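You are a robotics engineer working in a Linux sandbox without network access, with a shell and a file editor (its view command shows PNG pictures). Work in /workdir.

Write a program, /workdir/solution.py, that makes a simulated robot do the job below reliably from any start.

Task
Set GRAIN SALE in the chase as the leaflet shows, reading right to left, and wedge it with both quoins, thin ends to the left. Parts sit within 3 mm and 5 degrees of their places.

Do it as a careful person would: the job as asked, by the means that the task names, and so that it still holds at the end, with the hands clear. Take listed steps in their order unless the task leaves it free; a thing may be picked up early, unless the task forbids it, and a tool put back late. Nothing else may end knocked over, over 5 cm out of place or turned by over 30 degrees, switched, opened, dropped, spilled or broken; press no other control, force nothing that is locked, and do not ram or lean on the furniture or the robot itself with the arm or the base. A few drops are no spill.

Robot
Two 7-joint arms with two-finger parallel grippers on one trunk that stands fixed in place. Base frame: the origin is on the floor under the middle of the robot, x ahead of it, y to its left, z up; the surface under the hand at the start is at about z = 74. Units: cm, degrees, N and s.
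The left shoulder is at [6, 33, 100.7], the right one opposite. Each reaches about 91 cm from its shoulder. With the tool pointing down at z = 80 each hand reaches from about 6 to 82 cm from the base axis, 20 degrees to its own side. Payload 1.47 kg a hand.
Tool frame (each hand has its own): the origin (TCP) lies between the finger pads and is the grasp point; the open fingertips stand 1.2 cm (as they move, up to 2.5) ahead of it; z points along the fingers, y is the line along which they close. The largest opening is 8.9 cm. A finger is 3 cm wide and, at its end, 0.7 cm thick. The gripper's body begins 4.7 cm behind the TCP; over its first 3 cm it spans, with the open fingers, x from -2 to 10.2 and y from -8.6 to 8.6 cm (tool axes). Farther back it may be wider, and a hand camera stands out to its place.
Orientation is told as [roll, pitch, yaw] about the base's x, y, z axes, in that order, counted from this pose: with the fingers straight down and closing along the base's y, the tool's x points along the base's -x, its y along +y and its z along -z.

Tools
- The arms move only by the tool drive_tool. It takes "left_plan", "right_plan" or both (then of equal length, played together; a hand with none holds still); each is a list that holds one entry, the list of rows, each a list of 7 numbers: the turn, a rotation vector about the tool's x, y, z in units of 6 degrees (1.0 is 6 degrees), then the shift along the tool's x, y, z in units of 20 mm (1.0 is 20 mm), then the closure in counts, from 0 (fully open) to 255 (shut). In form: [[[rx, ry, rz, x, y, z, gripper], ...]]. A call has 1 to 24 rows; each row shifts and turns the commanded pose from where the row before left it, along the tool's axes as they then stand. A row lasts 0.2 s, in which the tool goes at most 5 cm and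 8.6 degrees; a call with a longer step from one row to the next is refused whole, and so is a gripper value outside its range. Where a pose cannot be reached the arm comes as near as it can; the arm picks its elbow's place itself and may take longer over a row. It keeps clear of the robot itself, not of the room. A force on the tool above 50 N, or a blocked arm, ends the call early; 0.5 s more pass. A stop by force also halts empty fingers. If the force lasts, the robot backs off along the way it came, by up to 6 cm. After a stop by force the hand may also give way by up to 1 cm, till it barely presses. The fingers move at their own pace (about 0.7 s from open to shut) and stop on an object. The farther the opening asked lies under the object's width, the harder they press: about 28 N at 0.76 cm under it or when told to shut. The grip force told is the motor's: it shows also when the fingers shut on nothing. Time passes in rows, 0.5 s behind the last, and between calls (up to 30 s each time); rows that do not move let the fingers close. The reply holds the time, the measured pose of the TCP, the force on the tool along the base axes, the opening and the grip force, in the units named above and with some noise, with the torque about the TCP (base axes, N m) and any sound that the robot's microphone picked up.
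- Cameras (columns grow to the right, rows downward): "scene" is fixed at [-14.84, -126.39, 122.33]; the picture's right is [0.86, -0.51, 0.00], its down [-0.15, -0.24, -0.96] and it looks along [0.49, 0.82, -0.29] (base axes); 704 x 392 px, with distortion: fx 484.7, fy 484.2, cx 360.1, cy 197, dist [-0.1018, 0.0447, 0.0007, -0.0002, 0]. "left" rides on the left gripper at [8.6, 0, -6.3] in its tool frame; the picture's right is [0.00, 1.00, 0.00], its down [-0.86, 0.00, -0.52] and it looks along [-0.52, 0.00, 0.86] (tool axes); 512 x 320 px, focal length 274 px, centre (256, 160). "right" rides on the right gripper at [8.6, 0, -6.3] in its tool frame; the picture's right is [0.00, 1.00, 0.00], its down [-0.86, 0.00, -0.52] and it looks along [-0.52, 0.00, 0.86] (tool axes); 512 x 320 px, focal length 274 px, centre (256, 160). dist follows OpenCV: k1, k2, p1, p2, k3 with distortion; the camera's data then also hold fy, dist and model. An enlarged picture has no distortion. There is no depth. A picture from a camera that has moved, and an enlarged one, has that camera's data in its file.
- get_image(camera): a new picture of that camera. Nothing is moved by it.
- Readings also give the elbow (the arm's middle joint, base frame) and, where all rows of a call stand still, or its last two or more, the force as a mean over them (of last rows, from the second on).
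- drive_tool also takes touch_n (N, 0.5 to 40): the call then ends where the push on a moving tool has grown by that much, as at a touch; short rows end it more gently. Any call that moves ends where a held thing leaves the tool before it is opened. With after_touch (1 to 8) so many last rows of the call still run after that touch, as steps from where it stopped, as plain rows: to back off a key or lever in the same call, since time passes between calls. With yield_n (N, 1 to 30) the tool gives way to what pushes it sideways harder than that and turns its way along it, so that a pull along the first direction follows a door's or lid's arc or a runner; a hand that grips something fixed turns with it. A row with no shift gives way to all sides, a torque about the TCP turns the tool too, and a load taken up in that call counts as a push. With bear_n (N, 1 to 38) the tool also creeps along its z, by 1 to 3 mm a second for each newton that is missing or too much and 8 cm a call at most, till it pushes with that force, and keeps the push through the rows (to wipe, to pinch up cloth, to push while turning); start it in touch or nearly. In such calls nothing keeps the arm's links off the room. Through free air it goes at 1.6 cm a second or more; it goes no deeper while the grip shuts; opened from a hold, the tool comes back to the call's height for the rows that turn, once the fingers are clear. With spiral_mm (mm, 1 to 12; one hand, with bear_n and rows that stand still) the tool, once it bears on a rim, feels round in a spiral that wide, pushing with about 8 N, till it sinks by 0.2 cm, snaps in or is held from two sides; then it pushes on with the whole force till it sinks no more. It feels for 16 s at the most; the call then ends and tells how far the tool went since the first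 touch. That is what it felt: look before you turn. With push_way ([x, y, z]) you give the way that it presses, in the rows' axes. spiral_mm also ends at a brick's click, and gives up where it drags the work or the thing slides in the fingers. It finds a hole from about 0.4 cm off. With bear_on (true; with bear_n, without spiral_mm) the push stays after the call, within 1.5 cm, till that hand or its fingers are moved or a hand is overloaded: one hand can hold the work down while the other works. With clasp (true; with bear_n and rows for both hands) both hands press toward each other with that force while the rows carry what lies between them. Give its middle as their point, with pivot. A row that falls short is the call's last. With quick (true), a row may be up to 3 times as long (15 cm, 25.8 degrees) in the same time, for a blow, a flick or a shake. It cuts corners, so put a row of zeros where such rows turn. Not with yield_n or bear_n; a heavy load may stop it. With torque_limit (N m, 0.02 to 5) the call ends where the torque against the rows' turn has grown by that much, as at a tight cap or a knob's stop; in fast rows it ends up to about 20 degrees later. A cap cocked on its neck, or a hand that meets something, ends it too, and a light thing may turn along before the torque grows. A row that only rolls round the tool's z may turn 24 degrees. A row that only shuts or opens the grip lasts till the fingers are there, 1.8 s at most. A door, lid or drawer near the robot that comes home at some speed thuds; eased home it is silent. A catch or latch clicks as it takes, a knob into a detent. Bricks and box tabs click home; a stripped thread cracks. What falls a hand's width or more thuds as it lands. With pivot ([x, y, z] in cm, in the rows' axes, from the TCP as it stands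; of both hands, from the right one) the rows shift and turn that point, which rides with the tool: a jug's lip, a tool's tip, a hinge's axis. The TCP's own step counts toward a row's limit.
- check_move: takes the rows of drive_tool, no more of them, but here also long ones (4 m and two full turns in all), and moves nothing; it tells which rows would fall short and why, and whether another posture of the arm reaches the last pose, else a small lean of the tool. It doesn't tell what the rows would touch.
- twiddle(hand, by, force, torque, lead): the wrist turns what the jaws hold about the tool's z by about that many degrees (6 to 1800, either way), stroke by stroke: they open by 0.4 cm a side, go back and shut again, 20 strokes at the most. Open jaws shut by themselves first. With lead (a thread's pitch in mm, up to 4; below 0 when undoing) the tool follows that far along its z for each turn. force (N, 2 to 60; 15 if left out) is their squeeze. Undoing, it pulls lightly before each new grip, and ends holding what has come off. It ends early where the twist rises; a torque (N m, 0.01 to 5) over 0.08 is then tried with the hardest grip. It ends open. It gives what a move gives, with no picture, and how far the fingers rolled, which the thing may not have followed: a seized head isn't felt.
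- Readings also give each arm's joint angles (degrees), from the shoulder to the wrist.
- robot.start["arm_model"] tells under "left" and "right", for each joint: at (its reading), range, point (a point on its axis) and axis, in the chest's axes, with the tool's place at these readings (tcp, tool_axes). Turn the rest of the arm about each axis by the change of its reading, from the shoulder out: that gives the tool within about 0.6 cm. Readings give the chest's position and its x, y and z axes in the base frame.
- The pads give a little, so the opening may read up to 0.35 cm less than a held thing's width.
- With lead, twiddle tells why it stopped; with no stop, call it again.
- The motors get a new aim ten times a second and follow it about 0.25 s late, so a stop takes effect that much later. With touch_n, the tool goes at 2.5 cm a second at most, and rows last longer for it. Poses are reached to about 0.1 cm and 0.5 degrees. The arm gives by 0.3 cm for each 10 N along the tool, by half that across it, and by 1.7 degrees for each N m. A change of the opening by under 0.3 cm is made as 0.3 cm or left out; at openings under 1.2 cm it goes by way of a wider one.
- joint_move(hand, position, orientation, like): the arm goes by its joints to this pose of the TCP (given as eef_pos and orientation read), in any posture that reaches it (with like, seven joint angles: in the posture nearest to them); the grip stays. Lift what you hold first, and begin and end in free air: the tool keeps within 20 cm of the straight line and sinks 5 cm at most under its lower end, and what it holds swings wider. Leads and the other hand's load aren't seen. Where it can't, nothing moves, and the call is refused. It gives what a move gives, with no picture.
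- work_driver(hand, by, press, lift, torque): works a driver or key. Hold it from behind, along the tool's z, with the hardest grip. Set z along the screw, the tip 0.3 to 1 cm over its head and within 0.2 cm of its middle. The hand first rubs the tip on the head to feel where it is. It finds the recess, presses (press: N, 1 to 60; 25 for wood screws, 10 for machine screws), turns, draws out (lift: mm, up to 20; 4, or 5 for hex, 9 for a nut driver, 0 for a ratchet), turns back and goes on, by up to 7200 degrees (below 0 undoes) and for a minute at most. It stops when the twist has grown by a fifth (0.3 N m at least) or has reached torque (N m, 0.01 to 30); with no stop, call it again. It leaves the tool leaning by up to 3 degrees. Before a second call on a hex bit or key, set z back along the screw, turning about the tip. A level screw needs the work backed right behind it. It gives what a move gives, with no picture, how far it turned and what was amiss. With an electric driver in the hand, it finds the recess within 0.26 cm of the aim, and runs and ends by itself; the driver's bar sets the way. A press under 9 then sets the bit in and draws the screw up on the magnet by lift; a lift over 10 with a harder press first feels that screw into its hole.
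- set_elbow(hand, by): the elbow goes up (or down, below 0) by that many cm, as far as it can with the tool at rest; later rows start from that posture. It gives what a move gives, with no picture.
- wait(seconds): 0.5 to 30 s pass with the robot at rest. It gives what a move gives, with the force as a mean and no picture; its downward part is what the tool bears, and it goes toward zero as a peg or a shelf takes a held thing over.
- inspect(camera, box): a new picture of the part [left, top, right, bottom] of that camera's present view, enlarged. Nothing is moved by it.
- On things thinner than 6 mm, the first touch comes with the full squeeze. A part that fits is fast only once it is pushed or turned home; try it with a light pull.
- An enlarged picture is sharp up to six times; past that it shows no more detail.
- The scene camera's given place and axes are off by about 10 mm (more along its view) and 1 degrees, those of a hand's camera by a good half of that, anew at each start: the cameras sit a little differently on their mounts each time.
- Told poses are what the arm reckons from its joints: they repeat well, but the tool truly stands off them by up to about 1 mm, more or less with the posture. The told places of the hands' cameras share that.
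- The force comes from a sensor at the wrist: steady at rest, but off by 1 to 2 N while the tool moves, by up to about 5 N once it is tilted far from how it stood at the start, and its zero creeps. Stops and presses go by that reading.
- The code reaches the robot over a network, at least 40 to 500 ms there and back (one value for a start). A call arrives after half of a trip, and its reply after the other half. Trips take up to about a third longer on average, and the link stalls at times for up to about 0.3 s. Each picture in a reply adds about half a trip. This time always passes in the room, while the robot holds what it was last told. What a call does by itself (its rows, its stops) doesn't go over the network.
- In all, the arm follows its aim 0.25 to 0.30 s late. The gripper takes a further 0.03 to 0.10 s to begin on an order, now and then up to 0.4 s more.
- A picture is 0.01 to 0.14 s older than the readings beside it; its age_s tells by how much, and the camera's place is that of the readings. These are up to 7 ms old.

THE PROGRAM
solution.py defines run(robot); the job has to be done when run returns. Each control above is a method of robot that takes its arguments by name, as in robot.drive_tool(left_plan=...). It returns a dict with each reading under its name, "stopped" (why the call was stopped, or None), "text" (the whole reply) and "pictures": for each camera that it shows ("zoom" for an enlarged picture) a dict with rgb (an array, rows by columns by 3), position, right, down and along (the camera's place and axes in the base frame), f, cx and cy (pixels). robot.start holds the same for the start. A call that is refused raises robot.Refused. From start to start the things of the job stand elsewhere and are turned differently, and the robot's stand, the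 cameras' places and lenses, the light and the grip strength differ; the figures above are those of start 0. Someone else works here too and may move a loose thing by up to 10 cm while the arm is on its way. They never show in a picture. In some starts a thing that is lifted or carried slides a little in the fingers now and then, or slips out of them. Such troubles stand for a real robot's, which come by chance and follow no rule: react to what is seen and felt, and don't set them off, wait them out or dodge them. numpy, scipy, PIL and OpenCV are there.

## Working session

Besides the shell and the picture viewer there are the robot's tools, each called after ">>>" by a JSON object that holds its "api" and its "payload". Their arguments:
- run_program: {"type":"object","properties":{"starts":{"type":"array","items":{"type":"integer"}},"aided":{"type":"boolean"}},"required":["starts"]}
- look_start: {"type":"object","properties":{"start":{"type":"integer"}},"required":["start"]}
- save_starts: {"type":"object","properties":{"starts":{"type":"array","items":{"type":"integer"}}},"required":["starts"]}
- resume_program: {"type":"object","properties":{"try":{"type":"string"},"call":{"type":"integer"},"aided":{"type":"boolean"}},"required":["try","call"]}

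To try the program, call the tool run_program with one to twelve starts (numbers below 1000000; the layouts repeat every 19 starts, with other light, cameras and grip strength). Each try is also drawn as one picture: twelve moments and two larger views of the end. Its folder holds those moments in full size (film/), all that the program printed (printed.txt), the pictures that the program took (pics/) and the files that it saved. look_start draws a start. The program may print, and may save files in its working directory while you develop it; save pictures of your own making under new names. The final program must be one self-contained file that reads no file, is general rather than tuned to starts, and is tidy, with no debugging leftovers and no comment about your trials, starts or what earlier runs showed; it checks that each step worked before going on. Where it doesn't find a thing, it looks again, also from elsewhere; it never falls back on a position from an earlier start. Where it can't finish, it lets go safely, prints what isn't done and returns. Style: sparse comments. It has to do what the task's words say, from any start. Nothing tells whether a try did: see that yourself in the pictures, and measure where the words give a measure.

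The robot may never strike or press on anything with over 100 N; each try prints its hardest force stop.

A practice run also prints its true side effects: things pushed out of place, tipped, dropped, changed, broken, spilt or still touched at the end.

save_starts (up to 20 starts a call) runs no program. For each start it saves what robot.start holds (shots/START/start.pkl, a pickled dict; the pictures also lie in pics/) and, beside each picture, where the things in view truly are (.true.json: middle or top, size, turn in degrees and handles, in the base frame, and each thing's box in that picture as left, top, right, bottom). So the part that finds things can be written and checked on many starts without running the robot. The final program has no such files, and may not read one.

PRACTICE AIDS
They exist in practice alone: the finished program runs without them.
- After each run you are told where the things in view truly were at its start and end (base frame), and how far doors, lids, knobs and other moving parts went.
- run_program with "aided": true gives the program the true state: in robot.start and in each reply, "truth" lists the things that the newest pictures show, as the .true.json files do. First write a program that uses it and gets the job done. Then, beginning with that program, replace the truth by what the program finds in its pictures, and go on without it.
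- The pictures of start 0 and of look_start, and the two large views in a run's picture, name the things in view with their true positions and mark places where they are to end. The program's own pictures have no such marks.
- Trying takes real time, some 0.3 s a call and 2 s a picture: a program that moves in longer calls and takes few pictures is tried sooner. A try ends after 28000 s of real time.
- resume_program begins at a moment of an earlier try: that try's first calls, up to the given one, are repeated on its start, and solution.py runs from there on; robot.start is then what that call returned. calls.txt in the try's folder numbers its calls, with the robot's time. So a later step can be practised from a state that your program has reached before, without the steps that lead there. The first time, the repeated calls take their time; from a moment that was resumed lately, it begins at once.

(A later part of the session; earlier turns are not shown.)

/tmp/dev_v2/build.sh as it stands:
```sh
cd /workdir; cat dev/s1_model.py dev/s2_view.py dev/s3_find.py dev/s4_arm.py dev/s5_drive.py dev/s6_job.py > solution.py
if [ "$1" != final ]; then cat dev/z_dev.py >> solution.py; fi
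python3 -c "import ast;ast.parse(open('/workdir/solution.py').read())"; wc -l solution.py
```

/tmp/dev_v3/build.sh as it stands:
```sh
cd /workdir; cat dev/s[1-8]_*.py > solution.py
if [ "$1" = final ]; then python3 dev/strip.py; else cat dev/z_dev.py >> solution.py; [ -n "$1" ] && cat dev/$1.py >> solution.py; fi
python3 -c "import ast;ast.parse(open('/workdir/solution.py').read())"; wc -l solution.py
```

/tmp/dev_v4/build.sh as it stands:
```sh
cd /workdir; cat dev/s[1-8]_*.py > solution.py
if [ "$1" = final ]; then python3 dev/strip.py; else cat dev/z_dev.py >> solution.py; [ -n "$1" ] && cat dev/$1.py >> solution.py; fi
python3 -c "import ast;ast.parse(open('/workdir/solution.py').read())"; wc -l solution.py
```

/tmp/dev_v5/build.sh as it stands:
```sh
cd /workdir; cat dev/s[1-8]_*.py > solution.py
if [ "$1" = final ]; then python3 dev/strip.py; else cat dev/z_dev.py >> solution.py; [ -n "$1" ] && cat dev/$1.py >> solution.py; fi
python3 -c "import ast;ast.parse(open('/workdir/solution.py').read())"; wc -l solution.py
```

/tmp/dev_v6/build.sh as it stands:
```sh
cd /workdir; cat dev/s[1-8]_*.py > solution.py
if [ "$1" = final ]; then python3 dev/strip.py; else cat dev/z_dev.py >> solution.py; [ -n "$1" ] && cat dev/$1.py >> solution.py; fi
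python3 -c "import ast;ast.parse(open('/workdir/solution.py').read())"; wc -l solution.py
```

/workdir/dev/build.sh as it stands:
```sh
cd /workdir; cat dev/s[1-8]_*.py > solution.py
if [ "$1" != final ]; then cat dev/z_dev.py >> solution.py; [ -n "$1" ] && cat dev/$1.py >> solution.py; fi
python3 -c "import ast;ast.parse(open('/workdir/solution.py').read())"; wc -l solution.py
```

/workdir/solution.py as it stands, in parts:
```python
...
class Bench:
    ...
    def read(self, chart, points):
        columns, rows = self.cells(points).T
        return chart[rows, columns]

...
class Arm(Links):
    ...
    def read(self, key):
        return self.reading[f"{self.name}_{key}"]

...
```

```bash
cd /workdir; python3 - <<'E'
import ast,glob
drop=set("""stepwise rest_on tones search top_match margin_match find_chase jolted polish attitude breadth
leaflet_steps core cover share profile held enlarge legs look_from fix_chase miss circle approach along holding_at
seat review recover work stage match tune inspect extent refit hand_points touch close_round stand_up laid""".split())
for p in sorted(glob.glob('dev/s[1-8]_*.py')):
    s=open(p).read(); L=s.split('\n'); kill=[]
    for n in ast.walk(ast.parse(s)):
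        if isinstance(n,ast.FunctionDef) and n.name in drop and ast.get_docstring(n) and n.body[0].lineno==n.body[0].end_lineno:
            kill.append(n.body[0].lineno-1)
    open(p,'w').write('\n'.join(l for i,l in enumerate(L) if i not in kill))
E
sh dev/build.sh final; python3 dev/lint.py; grep -c '"""' solution.py; grep -n -i "start\b\|trial\|run\b\|debug\|print\|open(" solution.py | cut -c1-130; ls runs/022_start0 runs/022_start0/film | head -40; ls runs/022_start0/pics | tail -4; cat dev/last.py
```

```text
2084 solution.py
unread attrs set()
unused globals []
blank runs []
top defs w/o two blanks []
92
818:        start = part.at(shifted(rest, (0, 0, TABLE)))
819:        shifts = np.c_[chance.normal(point[:2] - start.middle()[:2], length / 8, (400, 2)),
822:        poses, scores = rated(jolted(np.repeat([start.pose], 400, 0), shape.middle, shifts, turns))
899:    def __init__(self, start, name):
900:        model = start["arm_model"][name]
902:        chest[:3] = np.c_[np.transpose(start["chest axes"]), start["chest position"]]
957:        super().__init__(robot.start, name)
958:        self.robot, self.name, self.reading = robot, name, robot.start
961:        picture = robot.start["pictures"][name]
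1042:        start, length = self.aim, max(distance(self.aim, goal), 1e-3)
1044:        self.drive([between(start, goal, 1 - rest / length) for rest in left[left < length][::-1]],
1046:        way, gone = (goal - start)[:3, 3], (self.measured() - start)[:3, 3]
1048:            self.aim = between(start, goal, gone @ way / length ** 2)
1100:    def legs(self, start, goal, count):
1101:        ends = [np.r_[pose[:3, 3], self.twist(pose), attitude(pose)[1:]] for pose in (start, goal)]
1484:        shape, start = part.shape, part.middle()
1488:        spots = spots[norm(spots[:, :2] - start[:2], axis=1) >= apart]
1490:        far = (norm(spots - start, axis=1) + 0.7 * norm(spots - self.chase.middle(), axis=1)
1582:        for start, end in ((-22, 58), (58, -22)):
1583:            for hold, width in grasps(part, [(start, 0)], np.linspace(-1.6, 1.6, 9)):
1584:                turned = part.pose @ hold @ rigid(turn=(0, end - start, 0)) @ inv(hold)
2070:                print("The hands are not yet clear:", failure)
2073:def run(robot):
2080:        print("Stopped:", failure)
2084:    print("Not in place: " + ", ".join(undone) if undone else "All parts are in their places.")
runs/022_start0:
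calls.txt
film
film.png
log.pkl
notes.txt
pics
printed.txt
solution.py

runs/022_start0/film:
00_0s.png
01_50s.png
02_92s.png
03_158s.png
04_252s.png
05_391s.png
06_545s.png
07_746s.png
08_918s.png
09_1132s.png
10_1327s.png
11_1631s.png
947_right.json
947_right.png
950_right.json
950_right.png
import pickle,sys,glob,numpy as np,cv2
exec(open('/workdir/dev/tv.py').read())
ims=[]
for r in sys.argv[1:]:
  for f in sorted(glob.glob(f'/workdir/runs/{r}*/log.pkl')):
    L,_=pickle.load(open(f,'rb'))
    p=[p for p in L if p['tag']=='review'][-1]; v=mk(p)
    xs=np.arange(-11,11,.055); pts=moved(p['chase'],grid(xs,xs[::-1],2.7))
    im=np.uint8(sample(np.float32(p['rgb']),v.project(pts).reshape(len(xs),len(xs),2)).clip(0,255))
    cv2.putText(im,f.split('/')[-2],(4,14),0,.5,(255,0,255),1); ims.append(im)
sheet(ims,min(len(ims),3 if len(ims)<7 else 4))
```

>>> {"api": "run_program", "payload": {"starts": [200,201,202,203,204,205,206,207,208,209]}}

```text
start 200: the program ran to its end; ended at 1246 s after 642 calls; force stops 0; side effects: none; picture: runs/023_start200/film.png
truly, at the start (base frame, cm): steel chase middle [53.7, 8.0, 75.0], turned -90.0 degrees; long furniture stick middle [74.7, -24.7, 74.8], turned 55.0 degrees; short furniture stick middle [55.7, 60.8, 74.8], turned -144.0 degrees; brass rule middle [55.8, -13.1, 75.2], turned -97.0 degrees; wooden g letter middle [36.4, 43.1, 75.2], turned -139.0 degrees; wooden r letter middle [51.9, 44.5, 75.2], turned 86.0 degrees; wooden a letter middle [47.1, 23.9, 75.2], turned -84.0 degrees; wooden i letter middle [38.0, 50.9, 75.2], turned -127.0 degrees; wooden n letter middle [44.1, 38.2, 75.2], turned 61.0 degrees; blank quad middle [44.9, -42.3, 74.8], turned 161.0 degrees; wooden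 s letter middle [59.6, 26.5, 75.2], turned -61.0 degrees; wooden a letter middle [59.8, 48.1, 75.2], turned 96.0 degrees; wooden l letter middle [56.7, 37.5, 75.2], turned -119.0 degrees; wooden e letter middle [36.3, 1.7, 75.2], turned -76.0 degrees; blank quad middle [39.9, 15.9, 74.8], turned -112.0 degrees; tapered foot stick middle [41.0, -19.9, 74.8], turned 61.0 degrees
truly, at the end (base frame, cm): steel chase middle [53.7, 8.0, 75.0], turned -90.0 degrees; long furniture stick middle [61.0, 8.0, 75.5], turned 90.0 degrees; short furniture stick middle [54.8, 15.9, 75.5], turned 90.0 degrees; brass rule middle [54.8, 7.2, 75.9], turned -90.0 degrees; wooden g letter middle [57.7, 1.1, 75.9], turned -90.0 degrees; wooden r letter middle [57.7, 4.4, 75.9], turned -90.0 degrees; wooden a letter middle [57.7, 7.8, 75.9], turned -90.0 degrees; wooden i letter middle [57.7, 10.4, 75.9], turned 90.0 degrees; wooden n letter middle [57.7, 13.1, 75.9], turned -90.0 degrees; blank quad middle [51.9, 14.2, 75.5], turned -90.0 degrees; wooden s letter middle [51.9, 2.7, 75.9], turned -90.0 degrees; wooden a letter middle [51.9, 6.0, 75.9], turned -90.0 degrees; wooden l letter middle [51.9, 9.2, 75.9], turned -90.0 degrees; wooden e letter middle [51.9, 11.9, 75.9], turned -90.0 degrees; blank quad middle [51.9, 0.3, 75.5], turned -90.0 degrees; tapered foot stick middle [48.2, 8.1, 75.5], turned -90.0 degrees
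All parts are in their places.

start 201: the program ran to its end; ended at 1182 s after 698 calls; force stops 0; side effects: none; picture: runs/023_start201/film.png
truly, at the start (base frame, cm): steel chase middle [63.6, 10.9, 75.0], turned -180.0 degrees; long furniture stick middle [75.4, -29.5, 74.8], turned 82.0 degrees; short furniture stick middle [59.0, 40.8, 74.8], turned -24.0 degrees; brass rule middle [65.9, -11.9, 75.2], turned 95.0 degrees; wooden g letter middle [49.9, 51.4, 75.2], turned -127.0 degrees; wooden r letter middle [47.4, 19.3, 75.2], turned -76.0 degrees; wooden a letter middle [49.6, 25.8, 75.2], turned -70.0 degrees; wooden i letter middle [46.3, 32.3, 75.2], turned 46.0 degrees; wooden n letter middle [45.9, 2.2, 75.2], turned 7.0 degrees; blank quad middle [60.6, -25.9, 74.8], turned 132.0 degrees; wooden s letter middle [51.6, 39.8, 75.2], turned 113.0 degrees; wooden a letter middle [59.3, 30.9, 75.2], turned -87.0 degrees; wooden l letter middle [77.2, 44.6, 75.2], turned -71.0 degrees; wooden e letter middle [66.6, 28.2, 75.2], turned -23.0 degrees; blank quad middle [47.7, -26.7, 74.8], turned -174.0 degrees; tapered foot stick middle [54.3, -15.1, 74.8], turned 7.0 degrees
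truly, at the end (base frame, cm): steel chase middle [63.6, 10.9, 75.0], turned -180.0 degrees; long furniture stick middle [63.6, 3.5, 75.5], turned -180.0 degrees; short furniture stick middle [71.5, 9.8, 75.5], turned 0.0 degrees; brass rule middle [62.8, 9.8, 75.9], turned -180.0 degrees; wooden g letter middle [56.7, 6.9, 75.9], turned -180.0 degrees; wooden r letter middle [60.0, 6.9, 75.9], turned -180.0 degrees; wooden a letter middle [61.6, 12.7, 75.9], turned -180.0 degrees; wooden i letter middle [66.1, 6.9, 75.9], turned 0.0 degrees; wooden n letter middle [68.8, 6.9, 75.9], turned -180.0 degrees; blank quad middle [55.9, 12.7, 75.5], turned -180.0 degrees; wooden s letter middle [58.3, 12.7, 75.9], turned -180.0 degrees; wooden a letter middle [63.5, 6.9, 75.9], turned -180.0 degrees; wooden l letter middle [64.7, 12.7, 75.9], turned -180.0 degrees; wooden e letter middle [67.4, 12.7, 75.9], turned -180.0 degrees; blank quad middle [69.7, 12.7, 75.5], turned -180.0 degrees; tapered foot stick middle [63.6, 16.4, 75.5], turned -180.0 degrees
All parts are in their places.

start 202: the program ran to its end; ended at 1170 s after 645 calls; force stops 0; side effects: none; picture: runs/023_start202/film.png
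truly, at the start (base frame, cm): steel chase middle [61.5, -8.5, 75.0], turned -91.0 degrees; long furniture stick middle [73.8, -40.5, 74.8], turned -45.0 degrees; short furniture stick middle [73.0, 36.5, 74.8], turned -156.0 degrees; brass rule middle [63.1, -28.9, 75.2], turned 80.0 degrees; wooden g letter middle [57.7, 33.3, 75.2], turned 62.0 degrees; wooden r letter middle [75.3, 24.5, 75.2], turned -45.0 degrees; wooden a letter middle [50.0, 10.0, 75.2], turned 56.0 degrees; wooden i letter middle [45.5, 44.9, 75.2], turned 48.0 degrees; wooden n letter middle [65.7, 24.6, 75.2], turned 177.0 degrees; blank quad middle [45.7, -16.0, 74.8], turned -115.0 degrees; wooden s letter middle [54.4, -25.5, 75.2], turned 17.0 degrees; wooden a letter middle [59.6, 11.5, 75.2], turned -172.0 degrees; wooden l letter middle [41.8, 19.9, 75.2], turned -159.0 degrees; wooden e letter middle [43.5, 30.1, 75.2], turned 29.0 degrees; blank quad middle [45.4, -28.0, 74.8], turned 142.0 degrees; tapered foot stick middle [42.7, -41.0, 74.8], turned -76.0 degrees
truly, at the end (base frame, cm): steel chase middle [61.5, -8.5, 75.0], turned -91.0 degrees; long furniture stick middle [68.9, -8.6, 75.5], turned -91.0 degrees; short furniture stick middle [62.8, -0.6, 75.5], turned 89.0 degrees; brass rule middle [62.6, -9.4, 75.9], turned 89.0 degrees; wooden g letter middle [65.5, -15.6, 75.9], turned -91.0 degrees; wooden r letter middle [65.5, -12.2, 75.9], turned -91.0 degrees; wooden a letter middle [59.7, -10.5, 75.9], turned -91.0 degrees; wooden i letter middle [65.6, -6.2, 75.9], turned -91.0 degrees; wooden n letter middle [65.6, -3.5, 75.9], turned -91.0 degrees; blank quad middle [59.8, -2.4, 75.5], turned -91.0 degrees; wooden s letter middle [59.7, -13.8, 75.9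], turned -91.0 degrees; wooden a letter middle [65.5, -8.8, 75.9], turned -91.0 degrees; wooden l letter middle [59.7, -7.4, 75.9], turned -91.0 degrees; wooden e letter middle [59.8, -4.7, 75.9], turned -91.0 degrees; blank quad middle [59.7, -16.2, 75.5], turned 89.0 degrees; tapered foot stick middle [56.0, -8.4, 75.5], turned -91.0 degrees
All parts are in their places.

start 203: the program ran to its end; ended at 1062 s after 590 calls; force stops 0; side effects: none; picture: runs/023_start203/film.png
truly, at the start (base frame, cm): steel chase middle [57.1, 1.1, 75.0], turned -169.0 degrees; long furniture stick middle [53.6, -28.5, 74.8], turned 173.0 degrees; short furniture stick middle [54.2, 54.7, 74.8], turned 155.0 degrees; brass rule middle [40.4, -22.0, 75.2], turned -80.0 degrees; wooden g letter middle [64.1, 40.6, 75.2], turned 142.0 degrees; wooden r letter middle [61.8, 49.5, 75.2], turned -23.0 degrees; wooden a letter middle [53.6, 29.1, 75.2], turned -157.0 degrees; wooden i letter middle [52.2, 38.0, 75.2], turned -32.0 degrees; wooden n letter middle [64.4, 22.5, 75.2], turned -122.0 degrees; blank quad middle [73.9, -30.4, 74.8], turned 146.0 degrees; wooden s letter middle [39.4, 25.5, 75.2], turned 8.0 degrees; wooden a letter middle [73.0, 47.7, 75.2], turned -132.0 degrees; wooden l letter middle [49.1, 21.3, 75.2], turned -170.0 degrees; wooden e letter middle [41.6, 49.6, 75.2], turned 26.0 degrees; blank quad middle [69.3, -17.2, 74.8], turned -120.0 degrees; tapered foot stick middle [39.4, -1.7, 74.8], turned -73.0 degrees
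truly, at the end (base frame, cm): steel chase middle [57.1, 1.1, 75.0], turned -169.0 degrees; long furniture stick middle [58.5, -6.1, 75.5], turned -169.0 degrees; short furniture stick middle [65.0, 1.5, 75.5], turned -169.0 degrees; brass rule middle [56.4, -0.1, 75.9], turned 11.0 degrees; wooden g letter middle [51.1, -4.2, 75.9], turned -169.0 degrees; wooden r letter middle [54.4, -3.5, 75.9], turned -169.0 degrees; wooden a letter middle [54.8, 2.5, 75.9], turned -169.0 degrees; wooden i letter middle [60.2, -2.3, 75.9], turned 11.0 degrees; wooden n letter middle [62.9, -1.8, 75.9], turned -169.0 degrees; blank quad middle [62.8, 4.1, 75.5], turned -169.0 degrees; wooden s letter middle [51.6, 1.9, 75.9], turned -169.0 degrees; wooden a letter middle [57.7, -2.8, 75.9], turned -169.0 degrees; wooden l letter middle [57.9, 3.1, 75.9], turned -169.0 degrees; wooden e letter middle [60.5, 3.6, 75.9], turned -169.0 degrees; blank quad middle [49.2, 1.4, 75.5], turned 11.0 degrees; tapered foot stick middle [56.0, 6.5, 75.5], turned -169.0 degrees
All parts are in their places.

start 204: the program ran to its end; ended at 1059 s after 597 calls; force stops 1, the hardest at 50 N; side effects: none; picture: runs/023_start204/film.png
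truly, at the start (base frame, cm): steel chase middle [48.8, 2.0, 75.0], turned -90.0 degrees; long furniture stick middle [61.1, -16.2, 74.8], turned 91.0 degrees; short furniture stick middle [48.8, 40.0, 74.8], turned 26.0 degrees; brass rule middle [53.6, -19.3, 75.2], turned -120.0 degrees; wooden g letter middle [54.3, 20.6, 75.2], turned 159.0 degrees; wooden r letter middle [33.3, 40.0, 75.2], turned 53.0 degrees; wooden a letter middle [33.5, -7.4, 75.2], turned 176.0 degrees; wooden i letter middle [30.7, 9.6, 75.2], turned 126.0 degrees; wooden n letter middle [41.5, 45.3, 75.2], turned -12.0 degrees; blank quad middle [35.9, 3.3, 74.8], turned 0.0 degrees; wooden s letter middle [60.2, 44.8, 75.2], turned 86.0 degrees; wooden a letter middle [35.5, 33.6, 75.2], turned 96.0 degrees; wooden l letter middle [30.9, 20.3, 75.2], turned -29.0 degrees; wooden e letter middle [49.6, 28.5, 75.2], turned 122.0 degrees; blank quad middle [30.6, 0.5, 74.8], turned 85.0 degrees; tapered foot stick middle [37.7, -24.7, 74.8], turned -44.0 degrees
truly, at the end (base frame, cm): steel chase middle [48.8, 2.0, 75.0], turned -90.0 degrees; long furniture stick middle [56.1, 2.0, 75.5], turned 90.0 degrees; short furniture stick middle [49.9, 9.9, 75.5], turned -90.0 degrees; brass rule middle [49.9, 1.2, 75.9], turned -90.0 degrees; wooden g letter middle [52.8, -4.9, 75.9], turned -90.0 degrees; wooden r letter middle [52.8, -1.6, 75.9], turned -90.0 degrees; wooden a letter middle [52.8, 1.8, 75.9], turned -90.0 degrees; wooden i letter middle [52.8, 4.4, 75.9], turned 90.0 degrees; wooden n letter middle [52.8, 7.1, 75.9], turned -90.0 degrees; blank quad middle [47.0, 8.2, 75.5], turned 90.0 degrees; wooden s letter middle [47.0, -3.2, 75.9], turned -90.0 degrees;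 wooden a letter middle [47.0, 0.1, 75.9], turned -90.0 degrees; wooden l letter middle [47.0, 3.2, 75.9], turned -90.0 degrees; wooden e letter middle [47.0, 5.9, 75.9], turned -90.0 degrees; blank quad middle [47.0, -5.6, 75.5], turned 90.0 degrees; tapered foot stick middle [43.3, 2.0, 75.5], turned -90.0 degrees
All parts are in their places.

start 205: the program ran to its end; ended at 914 s after 637 calls; force stops 0; side effects: none; picture: runs/023_start205/film.png
truly, at the start (base frame, cm): steel chase middle [65.3, 11.2, 75.0], turned 78.0 degrees; long furniture stick middle [75.6, -28.6, 74.8], turned 177.0 degrees; short furniture stick middle [51.8, 63.0, 74.8], turned -71.0 degrees; brass rule middle [73.6, -11.1, 75.2], turned -113.0 degrees; wooden g letter middle [50.5, 45.7, 75.2], turned 174.0 degrees; wooden r letter middle [76.6, 61.4, 75.2], turned -164.0 degrees; wooden a letter middle [74.0, 42.7, 75.2], turned 79.0 degrees; wooden i letter middle [62.6, 41.9, 75.2], turned -103.0 degrees; wooden n letter middle [70.0, 34.7, 75.2], turned -101.0 degrees; blank quad middle [47.5, 11.8, 74.8], turned 4.0 degrees; wooden s letter middle [77.5, 53.9, 75.2], turned 138.0 degrees; wooden a letter middle [59.3, 51.5, 75.2], turned 122.0 degrees; wooden l letter middle [61.7, 28.4, 75.2], turned 5.0 degrees; wooden e letter middle [45.2, 23.0, 75.2], turned -11.0 degrees; blank quad middle [49.9, -19.5, 74.8], turned -85.0 degrees; tapered foot stick middle [51.7, -10.6, 74.8], turned 156.0 degrees
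truly, at the end (base frame, cm): steel chase middle [65.3, 11.2, 75.0], turned 78.0 degrees; long furniture stick middle [58.1, 12.7, 75.5], turned -102.0 degrees; short furniture stick middle [62.5, 3.7, 75.5], turned -102.0 degrees; brass rule middle [64.4, 12.2, 75.9], turned -102.0 degrees; wooden g letter middle [62.8, 18.8, 75.9], turned 78.0 degrees; wooden r letter middle [62.1, 15.5, 75.9], turned 78.0 degrees; wooden a letter middle [74.0, 42.7, 75.2], turned 79.0 degrees; wooden i letter middle [60.8, 9.6, 75.9], turned -102.0 degrees; wooden n letter middle [60.3, 7.0, 75.9], turned 78.0 degrees; blank quad middle [47.5, 11.8, 74.8], turned 4.0 degrees; wooden s letter middle [77.5, 53.9, 75.2], turned 138.0 degrees; wooden a letter middle [61.4, 12.2, 75.9], turned 78.0 degrees; wooden l letter middle [61.7, 28.4, 75.2], turned 5.0 degrees; wooden e letter middle [45.2, 23.0, 75.2], turned -11.0 degrees; blank quad middle [67.6, 4.4, 75.5], turned -102.0 degrees; tapered foot stick middle [51.7, -10.6, 74.8], turned 156.0 degrees
Stopped: no headway was made
Not in place: quad, E, L, A, S, quad, foot stick, red quoin, green quoin

start 206: the program ran to its end; ended at 1172 s after 654 calls; force stops 0; side effects: none; picture: runs/023_start206/film.png
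truly, at the start (base frame, cm): steel chase middle [50.9, -5.8, 75.0], turned -97.0 degrees; long furniture stick middle [70.1, -40.4, 74.8], turned 70.0 degrees; short furniture stick middle [59.6, 38.3, 74.8], turned 142.0 degrees; brass rule middle [28.8, -31.7, 75.2], turned 99.0 degrees; wooden g letter middle [45.1, 37.2, 75.2], turned 130.0 degrees; wooden r letter middle [31.1, 28.3, 75.2], turned 86.0 degrees; wooden a letter middle [46.9, 20.8, 75.2], turned 58.0 degrees; wooden i letter middle [26.7, -2.7, 75.2], turned 171.0 degrees; wooden n letter middle [50.2, 12.5, 75.2], turned -63.0 degrees; blank quad middle [36.5, -6.9, 74.8], turned 178.0 degrees; wooden s letter middle [55.5, 20.9, 75.2], turned -97.0 degrees; wooden a letter middle [30.4, 18.2, 75.2], turned 145.0 degrees; wooden l letter middle [56.8, 27.6, 75.2], turned -170.0 degrees; wooden e letter middle [31.3, 6.3, 75.2], turned -23.0 degrees; blank quad middle [31.6, -14.6, 74.8], turned -85.0 degrees; tapered foot stick middle [50.1, -29.6, 74.8], turned -177.0 degrees
truly, at the end (base frame, cm): steel chase middle [50.9, -5.8, 75.0], turned -97.0 degrees; long furniture stick middle [58.2, -6.7, 75.5], turned 83.0 degrees; short furniture stick middle [53.0, 1.9, 75.5], turned 83.0 degrees; brass rule middle [51.9, -6.8, 75.9], turned 83.0 degrees; wooden g letter middle [54.0, -13.1, 75.9], turned -97.0 degrees; wooden r letter middle [54.4, -9.8, 75.9], turned -97.0 degrees; wooden a letter middle [48.8, -7.5, 75.9], turned -97.0 degrees; wooden i letter middle [55.2, -3.9, 75.9], turned -97.0 degrees; wooden n letter middle [55.5, -1.2, 75.9], turned -97.0 degrees; blank quad middle [48.1, -13.1, 75.5], turned -97.0 degrees; wooden s letter middle [48.4, -10.7, 75.9], turned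 -97.0 degrees; wooden a letter middle [54.8, -6.5, 75.9], turned -97.0 degrees; wooden l letter middle [49.3, -4.4, 75.9], turned -97.0 degrees; wooden e letter middle [49.6, -1.7, 75.9], turned -97.0 degrees; blank quad middle [49.9, 0.6, 75.5], turned -97.0 degrees; tapered foot stick middle [45.4, -5.0, 75.5], turned -97.0 degrees
All parts are in their places.

start 207: the program ran to its end; ended at 1057 s after 646 calls; force stops 0; side effects: none; picture: runs/023_start207/film.png
truly, at the start (base frame, cm): steel chase middle [52.7, 1.0, 75.0], turned -10.0 degrees; long furniture stick middle [81.7, -27.4, 74.8], turned 59.0 degrees; short furniture stick middle [83.4, 37.9, 74.8], turned -129.0 degrees; brass rule middle [51.0, -23.5, 75.2], turned -5.0 degrees; wooden g letter middle [70.1, 31.6, 75.2], turned 171.0 degrees; wooden r letter middle [65.9, 44.0, 75.2], turned -170.0 degrees; wooden a letter middle [53.5, 33.9, 75.2], turned 71.0 degrees; wooden i letter middle [46.2, 33.7, 75.2], turned 6.0 degrees; wooden n letter middle [69.7, -4.8, 75.2], turned 75.0 degrees; blank quad middle [73.1, -16.8, 74.8], turned -87.0 degrees; wooden s letter middle [77.8, 56.2, 75.2], turned 82.0 degrees; wooden a letter middle [49.7, 25.9, 75.2], turned 18.0 degrees; wooden l letter middle [67.1, 24.1, 75.2], turned -121.0 degrees; wooden e letter middle [55.8, 43.6, 75.2], turned 18.0 degrees; blank quad middle [64.8, -43.1, 74.8], turned 106.0 degrees; tapered foot stick middle [48.7, -37.0, 74.8], turned 104.0 degrees
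truly, at the end (base frame, cm): steel chase middle [52.7, 1.0, 75.0], turned -10.0 degrees; long furniture stick middle [54.0, 8.2, 75.5], turned 170.0 degrees; short furniture stick middle [45.1, 3.5, 75.5], turned 170.0 degrees; brass rule middle [53.7, 1.9, 75.9], turned -10.0 degrees; wooden g letter middle [60.2, 3.6, 75.9], turned -10.0 degrees; wooden r letter middle [57.0, 4.2, 75.9], turned -10.0 degrees; wooden a letter middle [54.3, -1.2, 75.9], turned -10.0 degrees; wooden i letter middle [51.1, 5.3, 75.9], turned -10.0 degrees; wooden n letter middle [48.4, 5.8, 75.9], turned -10.0 degrees; wooden s letter middle [57.5, -1.8, 75.9], turned -10.0 degrees; wooden a letter middle [53.6, 4.8, 75.9], turned -10.0 degrees; wooden l letter middle [51.2, -0.6, 75.9], turned -10.0 degrees; wooden e letter middle [48.6, -0.1, 75.9], turned -10.0 degrees; blank quad middle [46.3, 0.3, 75.5], turned 170.0 degrees; green quoin middle [55.0, -6.4, 75.7], turned -11.0 degrees
All parts are in their places.

start 208: the program ran to its end; ended at 1222 s after 605 calls; force stops 0; side effects: none; picture: runs/023_start208/film.png
truly, at the start (base frame, cm): steel chase middle [57.9, 3.8, 75.0], turned -116.0 degrees; long furniture stick middle [57.1, -21.4, 74.8], turned -91.0 degrees; short furniture stick middle [84.2, 50.4, 74.8], turned 125.0 degrees; brass rule middle [68.3, -23.8, 75.2], turned 32.0 degrees; wooden g letter middle [49.8, 48.3, 75.2], turned 6.0 degrees; wooden r letter middle [72.7, 31.0, 75.2], turned -52.0 degrees; wooden a letter middle [48.3, 32.9, 75.2], turned -137.0 degrees; wooden i letter middle [62.9, 22.0, 75.2], turned 23.0 degrees; wooden n letter middle [85.9, 29.6, 75.2], turned -6.0 degrees; blank quad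 middle [65.2, -38.0, 74.8], turned -14.0 degrees; wooden s letter middle [70.5, 41.5, 75.2], turned -166.0 degrees; wooden a letter middle [56.3, 30.2, 75.2], turned 21.0 degrees; wooden l letter middle [61.1, 40.3, 75.2], turned -9.0 degrees; wooden e letter middle [74.9, 22.6, 75.2], turned -148.0 degrees; blank quad middle [73.6, -14.0, 74.8], turned 17.0 degrees; tapered foot stick middle [52.4, -24.3, 74.8], turned -86.0 degrees
truly, at the end (base frame, cm): steel chase middle [57.9, 3.8, 75.0], turned -116.0 degrees; long furniture stick middle [64.5, 0.6, 75.5], turned -116.0 degrees; short furniture stick middle [62.4, 10.3, 75.5], turned 64.0 degrees; brass rule middle [58.5, 2.5, 75.9], turned 64.0 degrees; wooden g letter middle [58.4, -4.2, 75.9], turned -116.0 degrees; wooden r letter middle [59.9, -1.2, 75.9], turned -116.0 degrees; wooden a letter middle [61.4, 1.9, 75.9], turned -116.0 degrees; wooden i letter middle [62.5, 4.2, 75.9], turned 64.0 degrees; wooden n letter middle [63.7, 6.6, 75.9], turned -116.0 degrees; blank quad middle [59.0, 10.1, 75.5], turned 64.0 degrees; wooden s letter middle [53.9, -0.1, 75.9], turned -116.0 degrees; wooden a letter middle [55.4, 2.8, 75.9], turned -116.0 degrees; wooden l letter middle [56.8, 5.6, 75.9], turned -116.0 degrees; wooden e letter middle [58.0, 8.0, 75.9], turned -116.0 degrees; blank quad middle [52.9, -2.3, 75.5], turned 64.0 degrees; tapered foot stick middle [53.0, 6.3, 75.5], turned -116.0 degrees
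All parts are in their places.

start 209: the program ran to its end; ended at 1045 s after 572 calls; force stops 0; side effects: none; picture: runs/023_start209/film.png
truly, at the start (base frame, cm): steel chase middle [48.9, -8.6, 75.0], turned -87.0 degrees; long furniture stick middle [57.0, -31.5, 74.8], turned -77.0 degrees; short furniture stick middle [61.2, 12.7, 74.8], turned -175.0 degrees; brass rule middle [44.3, -38.2, 75.2], turned 169.0 degrees; wooden g letter middle [43.0, 9.5, 75.2], turned -87.0 degrees; wooden r letter middle [36.2, 20.2, 75.2], turned 102.0 degrees; wooden a letter middle [64.9, 25.2, 75.2], turned -138.0 degrees; wooden i letter middle [48.7, 25.6, 75.2], turned 112.0 degrees; wooden n letter middle [52.2, 7.1, 75.2], turned -90.0 degrees; blank quad middle [39.9, -46.9, 74.8], turned 21.0 degrees; wooden s letter middle [33.3, -9.7, 75.2], turned -131.0 degrees; wooden a letter middle [59.9, 33.6, 75.2], turned 155.0 degrees; wooden l letter middle [31.3, 4.8, 75.2], turned 1.0 degrees; wooden e letter middle [40.4, 32.2, 75.2], turned -155.0 degrees; blank quad middle [72.5, -34.1, 74.8], turned -95.0 degrees; tapered foot stick middle [42.2, -25.1, 74.8], turned -167.0 degrees
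truly, at the end (base frame, cm): steel chase middle [48.9, -8.6, 75.0], turned -87.0 degrees; long furniture stick middle [56.2, -8.2, 75.5], turned -87.0 degrees; short furniture stick middle [49.5, -0.7, 75.5], turned 93.0 degrees; brass rule middle [50.0, -9.4, 75.9], turned -87.0 degrees; wooden g letter middle [53.3, -15.3, 75.9], turned -87.0 degrees; wooden r letter middle [53.1, -12.0, 75.9], turned -87.0 degrees; wooden a letter middle [52.9, -8.6, 75.9], turned -87.0 degrees; wooden i letter middle [52.7, -6.0, 75.9], turned 93.0 degrees; wooden n letter middle [52.5, -3.3, 75.9], turned -87.0 degrees; blank quad middle [46.7, -2.6, 75.5], turned 93.0 degrees; wooden s letter middle [47.4, -14.0, 75.9], turned -87.0 degrees; wooden a letter middle [47.2, -10.7, 75.9], turned -87.0 degrees; wooden l letter middle [47.0, -7.6, 75.9], turned -87.0 degrees; wooden e letter middle [46.8, -4.9, 75.9], turned -87.0 degrees; blank quad middle [47.5, -16.4, 75.5], turned -87.0 degrees; tapered foot stick middle [43.4, -8.9, 75.5], turned -87.0 degrees
All parts are in their places.
```

View /workdir/runs/023_start205/film.png

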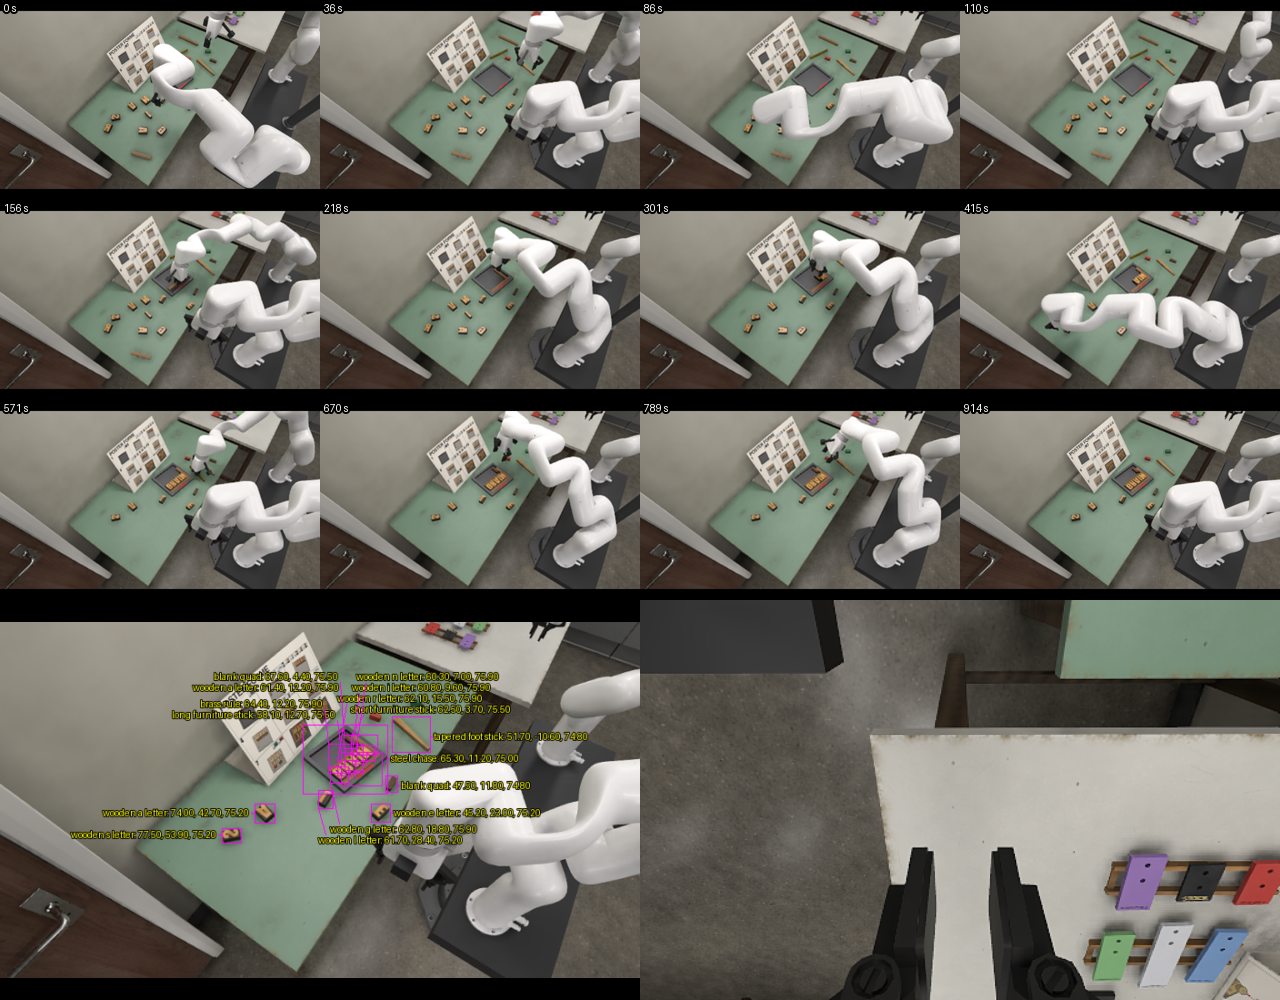

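```bash
cd /workdir; cp solution.py /tmp/final_v1.py; wc -l runs/023_start205/calls.txt; sed -n '285,345p' runs/023_start205/calls.txt | cut -c1-170; echo; grep -n -i "force\|stop" runs/023_start204/calls.txt | head -5 | cut -c1-200
```

```text
637 runs/023_start205/calls.txt
285 419.0 s joint_move
286 420.1 s wait
287 420.2 s get_image
288 420.4 s inspect
289 428.8 s joint_move
290 429.9 s wait
291 430.0 s get_image
292 431.1 s drive_tool
293 433.7 s drive_tool
294 434.7 s drive_tool
295 435.8 s wait
296 435.9 s get_image
297 437.9 s drive_tool
298 440.3 s drive_tool
299 444.9 s drive_tool
300 445.9 s drive_tool
301 447.1 s drive_tool
302 448.4 s drive_tool
303 449.5 s wait
304 449.5 s get_image
305 450.7 s drive_tool
306 453.1 s drive_tool
307 454.1 s drive_tool
308 455.1 s wait
309 455.2 s get_image
310 457.2 s drive_tool
311 460.8 s drive_tool
312 461.8 s set_elbow
313 462.9 s wait
314 463.0 s get_image
315 464.0 s drive_tool
316 466.6 s drive_tool
317 470.4 s drive_tool
318 471.4 s drive_tool
319 473.2 s drive_tool
320 474.2 s drive_tool
321 475.2 s drive_tool
322 477.4 s drive_tool
323 481.7 s drive_tool
324 482.5 s drive_tool
325 484.2 s drive_tool
326 486.7 s joint_move
327 488.1 s drive_tool
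328 489.1 s wait
329 489.2 s get_image
330 493.2 s joint_move
331 494.3 s wait
332 494.4 s get_image
333 495.7 s drive_tool
334 498.1 s drive_tool
335 499.1 s drive_tool
336 500.2 s wait
337 500.2 s get_image
338 502.2 s drive_tool
339 505.6 s drive_tool
340 506.5 s set_elbow
341 507.6 s wait
342 507.6 s get_image
343 508.6 s drive_tool
344 511.8 s drive_tool
345 512.6 s drive_tool
```

```bash
cd /workdir; sed -n '385,470p' runs/023_start205/calls.txt | awk '{printf "%s %s | ", $2, $4} END {print ""}'; sh dev/build.sh; ls runs/023_start204
```

```text
586.3 get_image | 588.2 drive_tool | 591.6 drive_tool | 592.7 set_elbow | 593.8 wait | 593.9 get_image | 594.9 drive_tool | 596.9 drive_tool | 600.1 drive_tool | 602.3 drive_tool | 603.7 drive_tool | 604.7 drive_tool | 606.7 drive_tool | 607.7 drive_tool | 610.2 joint_move | 611.1 drive_tool | 614.3 drive_tool | 618.2 drive_tool | 619.0 drive_tool | 621.0 drive_tool | 622.1 drive_tool | 623.2 wait | 623.2 get_image | 626.9 joint_move | 628.0 wait | 628.1 get_image | 629.5 drive_tool | 631.5 drive_tool | 632.7 drive_tool | 633.8 wait | 633.9 get_image | 636.0 drive_tool | 638.9 drive_tool | 640.0 wait | 640.1 get_image | 641.0 drive_tool | 643.5 drive_tool | 647.0 drive_tool | 647.9 drive_tool | 649.7 drive_tool | 652.3 joint_move | 653.3 drive_tool | 654.4 wait | 654.5 get_image | 656.5 joint_move | 657.5 wait | 657.6 get_image | 659.8 drive_tool | 660.9 wait | 660.9 get_image | 661.1 inspect | 665.6 joint_move | 666.6 wait | 666.7 get_image | 666.9 inspect | 668.6 joint_move | 669.7 wait | 669.9 get_image | 670.0 inspect | 672.5 joint_move | 673.6 wait | 673.6 get_image | 673.8 inspect | 676.2 joint_move | 677.4 wait | 677.5 get_image | 677.7 inspect | 683.6 wait | 684.3 drive_tool | 685.9 wait | 687.7 joint_move | 688.7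 wait | 689.0 get_image | 691.0 drive_tool | 692.1 wait | 692.1 get_image | 692.3 inspect | 697.5 joint_move | 698.5 wait | 698.6 get_image | 698.7 inspect | 700.4 joint_move | 701.5 wait | 701.5 get_image | 701.7 inspect | 704.1 joint_move | 
2171 solution.py
calls.txt
film
film.png
pics
printed.txt
solution.py
```

>>> {"api": "run_program", "payload": {"starts": [205,204]}}

```text
start 205: the program ran to its end; ended at 942 s after 652 calls; force stops 0; side effects: none; picture: runs/024_start205/film.png
truly, at the start (base frame, cm): steel chase middle [65.3, 11.2, 75.0], turned 78.0 degrees; long furniture stick middle [75.6, -28.6, 74.8], turned 177.0 degrees; short furniture stick middle [51.8, 63.0, 74.8], turned -71.0 degrees; brass rule middle [73.6, -11.1, 75.2], turned -113.0 degrees; wooden g letter middle [50.5, 45.7, 75.2], turned 174.0 degrees; wooden r letter middle [76.6, 61.4, 75.2], turned -164.0 degrees; wooden a letter middle [74.0, 42.7, 75.2], turned 79.0 degrees; wooden i letter middle [62.6, 41.9, 75.2], turned -103.0 degrees; wooden n letter middle [70.0, 34.7, 75.2], turned -101.0 degrees; blank quad middle [47.5, 11.8, 74.8], turned 4.0 degrees; wooden s letter middle [77.5, 53.9, 75.2], turned 138.0 degrees; wooden a letter middle [59.3, 51.5, 75.2], turned 122.0 degrees; wooden l letter middle [61.7, 28.4, 75.2], turned 5.0 degrees; wooden e letter middle [45.2, 23.0, 75.2], turned -11.0 degrees; blank quad middle [49.9, -19.5, 74.8], turned -85.0 degrees; tapered foot stick middle [51.7, -10.6, 74.8], turned 156.0 degrees
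truly, at the end (base frame, cm): steel chase middle [65.3, 11.2, 75.0], turned 78.0 degrees; long furniture stick middle [58.1, 12.7, 75.5], turned -102.0 degrees; short furniture stick middle [62.5, 3.7, 75.5], turned -102.0 degrees; brass rule middle [64.4, 12.2, 75.9], turned -102.0 degrees; wooden g letter middle [62.8, 18.7, 75.9], turned 78.0 degrees; wooden r letter middle [62.1, 15.5, 75.9], turned 78.0 degrees; wooden a letter middle [74.0, 42.7, 75.2], turned 79.0 degrees; wooden i letter middle [60.8, 9.6, 75.9], turned -102.0 degrees; wooden n letter middle [60.3, 7.0, 75.9], turned 78.0 degrees; blank quad middle [47.5, 11.8, 74.8], turned 4.0 degrees; wooden s letter middle [77.5, 53.9, 75.2], turned 138.0 degrees; wooden a letter middle [61.4, 12.2, 75.9], turned 78.0 degrees; wooden l letter middle [61.7, 28.4, 75.2], turned 5.0 degrees; wooden e letter middle [45.2, 23.0, 75.2], turned -11.0 degrees; blank quad middle [67.6, 4.4, 75.5], turned -102.0 degrees; tapered foot stick middle [51.7, -10.6, 74.8], turned 156.0 degrees
Stopped: no headway was made
Not in place: quad, E, L, A, S, quad, foot stick, red quoin, green quoin
8 placed 9 retries

start 204: the program ran to its end; ended at 1050 s after 592 calls; force stops 0; side effects: none; picture: runs/024_start204/film.png
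truly, at the start (base frame, cm): steel chase middle [48.8, 2.0, 75.0], turned -90.0 degrees; long furniture stick middle [61.1, -16.2, 74.8], turned 91.0 degrees; short furniture stick middle [48.8, 40.0, 74.8], turned 26.0 degrees; brass rule middle [53.6, -19.3, 75.2], turned -120.0 degrees; wooden g letter middle [54.3, 20.6, 75.2], turned 159.0 degrees; wooden r letter middle [33.3, 40.0, 75.2], turned 53.0 degrees; wooden a letter middle [33.5, -7.4, 75.2], turned 176.0 degrees; wooden i letter middle [30.7, 9.6, 75.2], turned 126.0 degrees; wooden n letter middle [41.5, 45.3, 75.2], turned -12.0 degrees; blank quad middle [35.9, 3.3, 74.8], turned 0.0 degrees; wooden s letter middle [60.2, 44.8, 75.2], turned 86.0 degrees; wooden a letter middle [35.5, 33.6, 75.2], turned 96.0 degrees; wooden l letter middle [30.9, 20.3, 75.2], turned -29.0 degrees; wooden e letter middle [49.6, 28.5, 75.2], turned 122.0 degrees; blank quad middle [30.6, 0.5, 74.8], turned 85.0 degrees; tapered foot stick middle [37.7, -24.7, 74.8], turned -44.0 degrees
truly, at the end (base frame, cm): steel chase middle [48.8, 2.0, 75.0], turned -90.0 degrees; long furniture stick middle [56.1, 2.0, 75.5], turned 90.0 degrees; short furniture stick middle [49.9, 9.9, 75.5], turned -90.0 degrees; brass rule middle [49.9, 1.2, 75.9], turned -90.0 degrees; wooden g letter middle [52.8, -4.9, 75.9], turned -90.0 degrees; wooden r letter middle [52.8, -1.6, 75.9], turned -90.0 degrees; wooden a letter middle [52.8, 1.8, 75.9], turned -90.0 degrees; wooden i letter middle [52.8, 4.4, 75.9], turned 90.0 degrees; wooden n letter middle [52.8, 7.1, 75.9], turned -90.0 degrees; blank quad middle [47.0, 8.2, 75.5], turned 90.0 degrees; wooden s letter middle [47.0, -3.2, 75.9], turned -90.0 degrees;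 wooden a letter middle [47.0, 0.1, 75.9], turned -90.0 degrees; wooden l letter middle [47.0, 3.2, 75.9], turned -90.0 degrees; wooden e letter middle [47.0, 5.9, 75.9], turned -90.0 degrees; blank quad middle [47.0, -5.7, 75.5], turned 90.0 degrees; tapered foot stick middle [43.3, 2.1, 75.5], turned -90.0 degrees
All parts are in their places.
17 placed 1 retries
```

```bash
cd /workdir; grep -A22 "plan quad" runs/024_start205/notes.txt | cut -c1-220 | head -30; echo; grep -E "RETRY|failed|early|short" runs/024_start204/notes.txt | cut -c1-200; grep -E "RETRY|NO ROOM" runs/018_start*/notes.txt | grep -v slipped | head; grep -A8 "plan quad" runs/008_start15/notes.txt | head -12 | cut -c1-160
```

```text
 646.7 p89 plan quad [ 49.85 -19.48] left [95.  0.  0.] None
 654.1 p90 close_on 5.00 5.00
 671.2 p92 push NO ROOM
 675.9 p93 measure seen quad True [ 0.   -1.91  0.92]
 675.9 p93 push NO ROOM
 675.9 p93 push NO ROOM
 675.9 p93 push NO ROOM
 675.9 p93 lose LOST quad
 679.0 p94 take_stock 8 wanted [] low []
 698.5 p104 examine guesses quad [67.6   4.21 76.2 ] 5 [67.51  4.16 74.7 ][ 0.   0.  78.2] [0. 0. 1.]1.54 [0. 0. 1.]1.53 [ 0.  0. -1.]1.51 [ 0.  0. -1.]1.51 cpu=4
 698.5 p104 relay quad None
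 698.5 p104 failed stand_up<retrieve<advance<_advance2<work<run<run<<module>
 698.5 p104 RETRY it lies where the fingers cannot get at it
 710.5 p105 take_stock 8 wanted [] low []
 730.8 p115 examine guesses quad [67.65  4.2  76.2 ] 5 [67.52  4.17 74.7 ][ 0.   0.  78.4] [0. 0. 1.]1.57 [0. 0. 1.]1.56 [ 0.  0. -1.]1.54 [ 0.  0. -1.]1.53 cpu=5
 730.8 p115 relay quad None
 730.8 p115 failed stand_up<retrieve<advance<_advance2<work<run<run<<module>
 730.8 p115 RETRY it lies where the fingers cannot get at it
 743.1 p116 take_stock 8 wanted [] low []
 763.5 p126 examine guesses quad [67.68  4.17 76.2 ] 5 [67.53  4.15 74.7 ][ 0.   0.  78.4] [0. 0. 1.]1.55 [0. 0. 1.]1.55 [ 0.  0. -1.]1.53 [ 0.  0. -1.]1.52 cpu=4
 763.5 p126 relay quad None
 763.5 p126 failed stand_up<retrieve<advance<_advance2<work<run<run<<module>
 763.5 p126 RETRY it lies where the fingers cannot get at it

 143.9 p22 plan short stick [48.85 40.  ] left [-65.   0.   0.] None
 198.8 p26 measure seen short stick True [ 0.01  0.01 -0.33]
 309.1 p36 failed take<bring<advance<_advance2<work<run<run<<module>
 309.1 p36 RETRY it is not where it was seen
 320.6 p37 measure seen short stick True [ 0.01 -0.   -0.22]
1046.7 p95 measure seen short stick True [ 0.01 -0.14 -0.29]
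final short stick [ 0.01 -0.14 -0.29]
runs/018_start114/notes.txt: 322.4 p40 RETRY it is not where it was seen
runs/018_start115/notes.txt: 633.5 p69 RETRY there is no free way
runs/018_start118/notes.txt:  97.0 p19 RETRY it is not where it was seen
runs/018_start122/notes.txt: 754.6 p79 RETRY it is not where it was seengrep: runs/008_start15/notes.txt: No such file or directory
```

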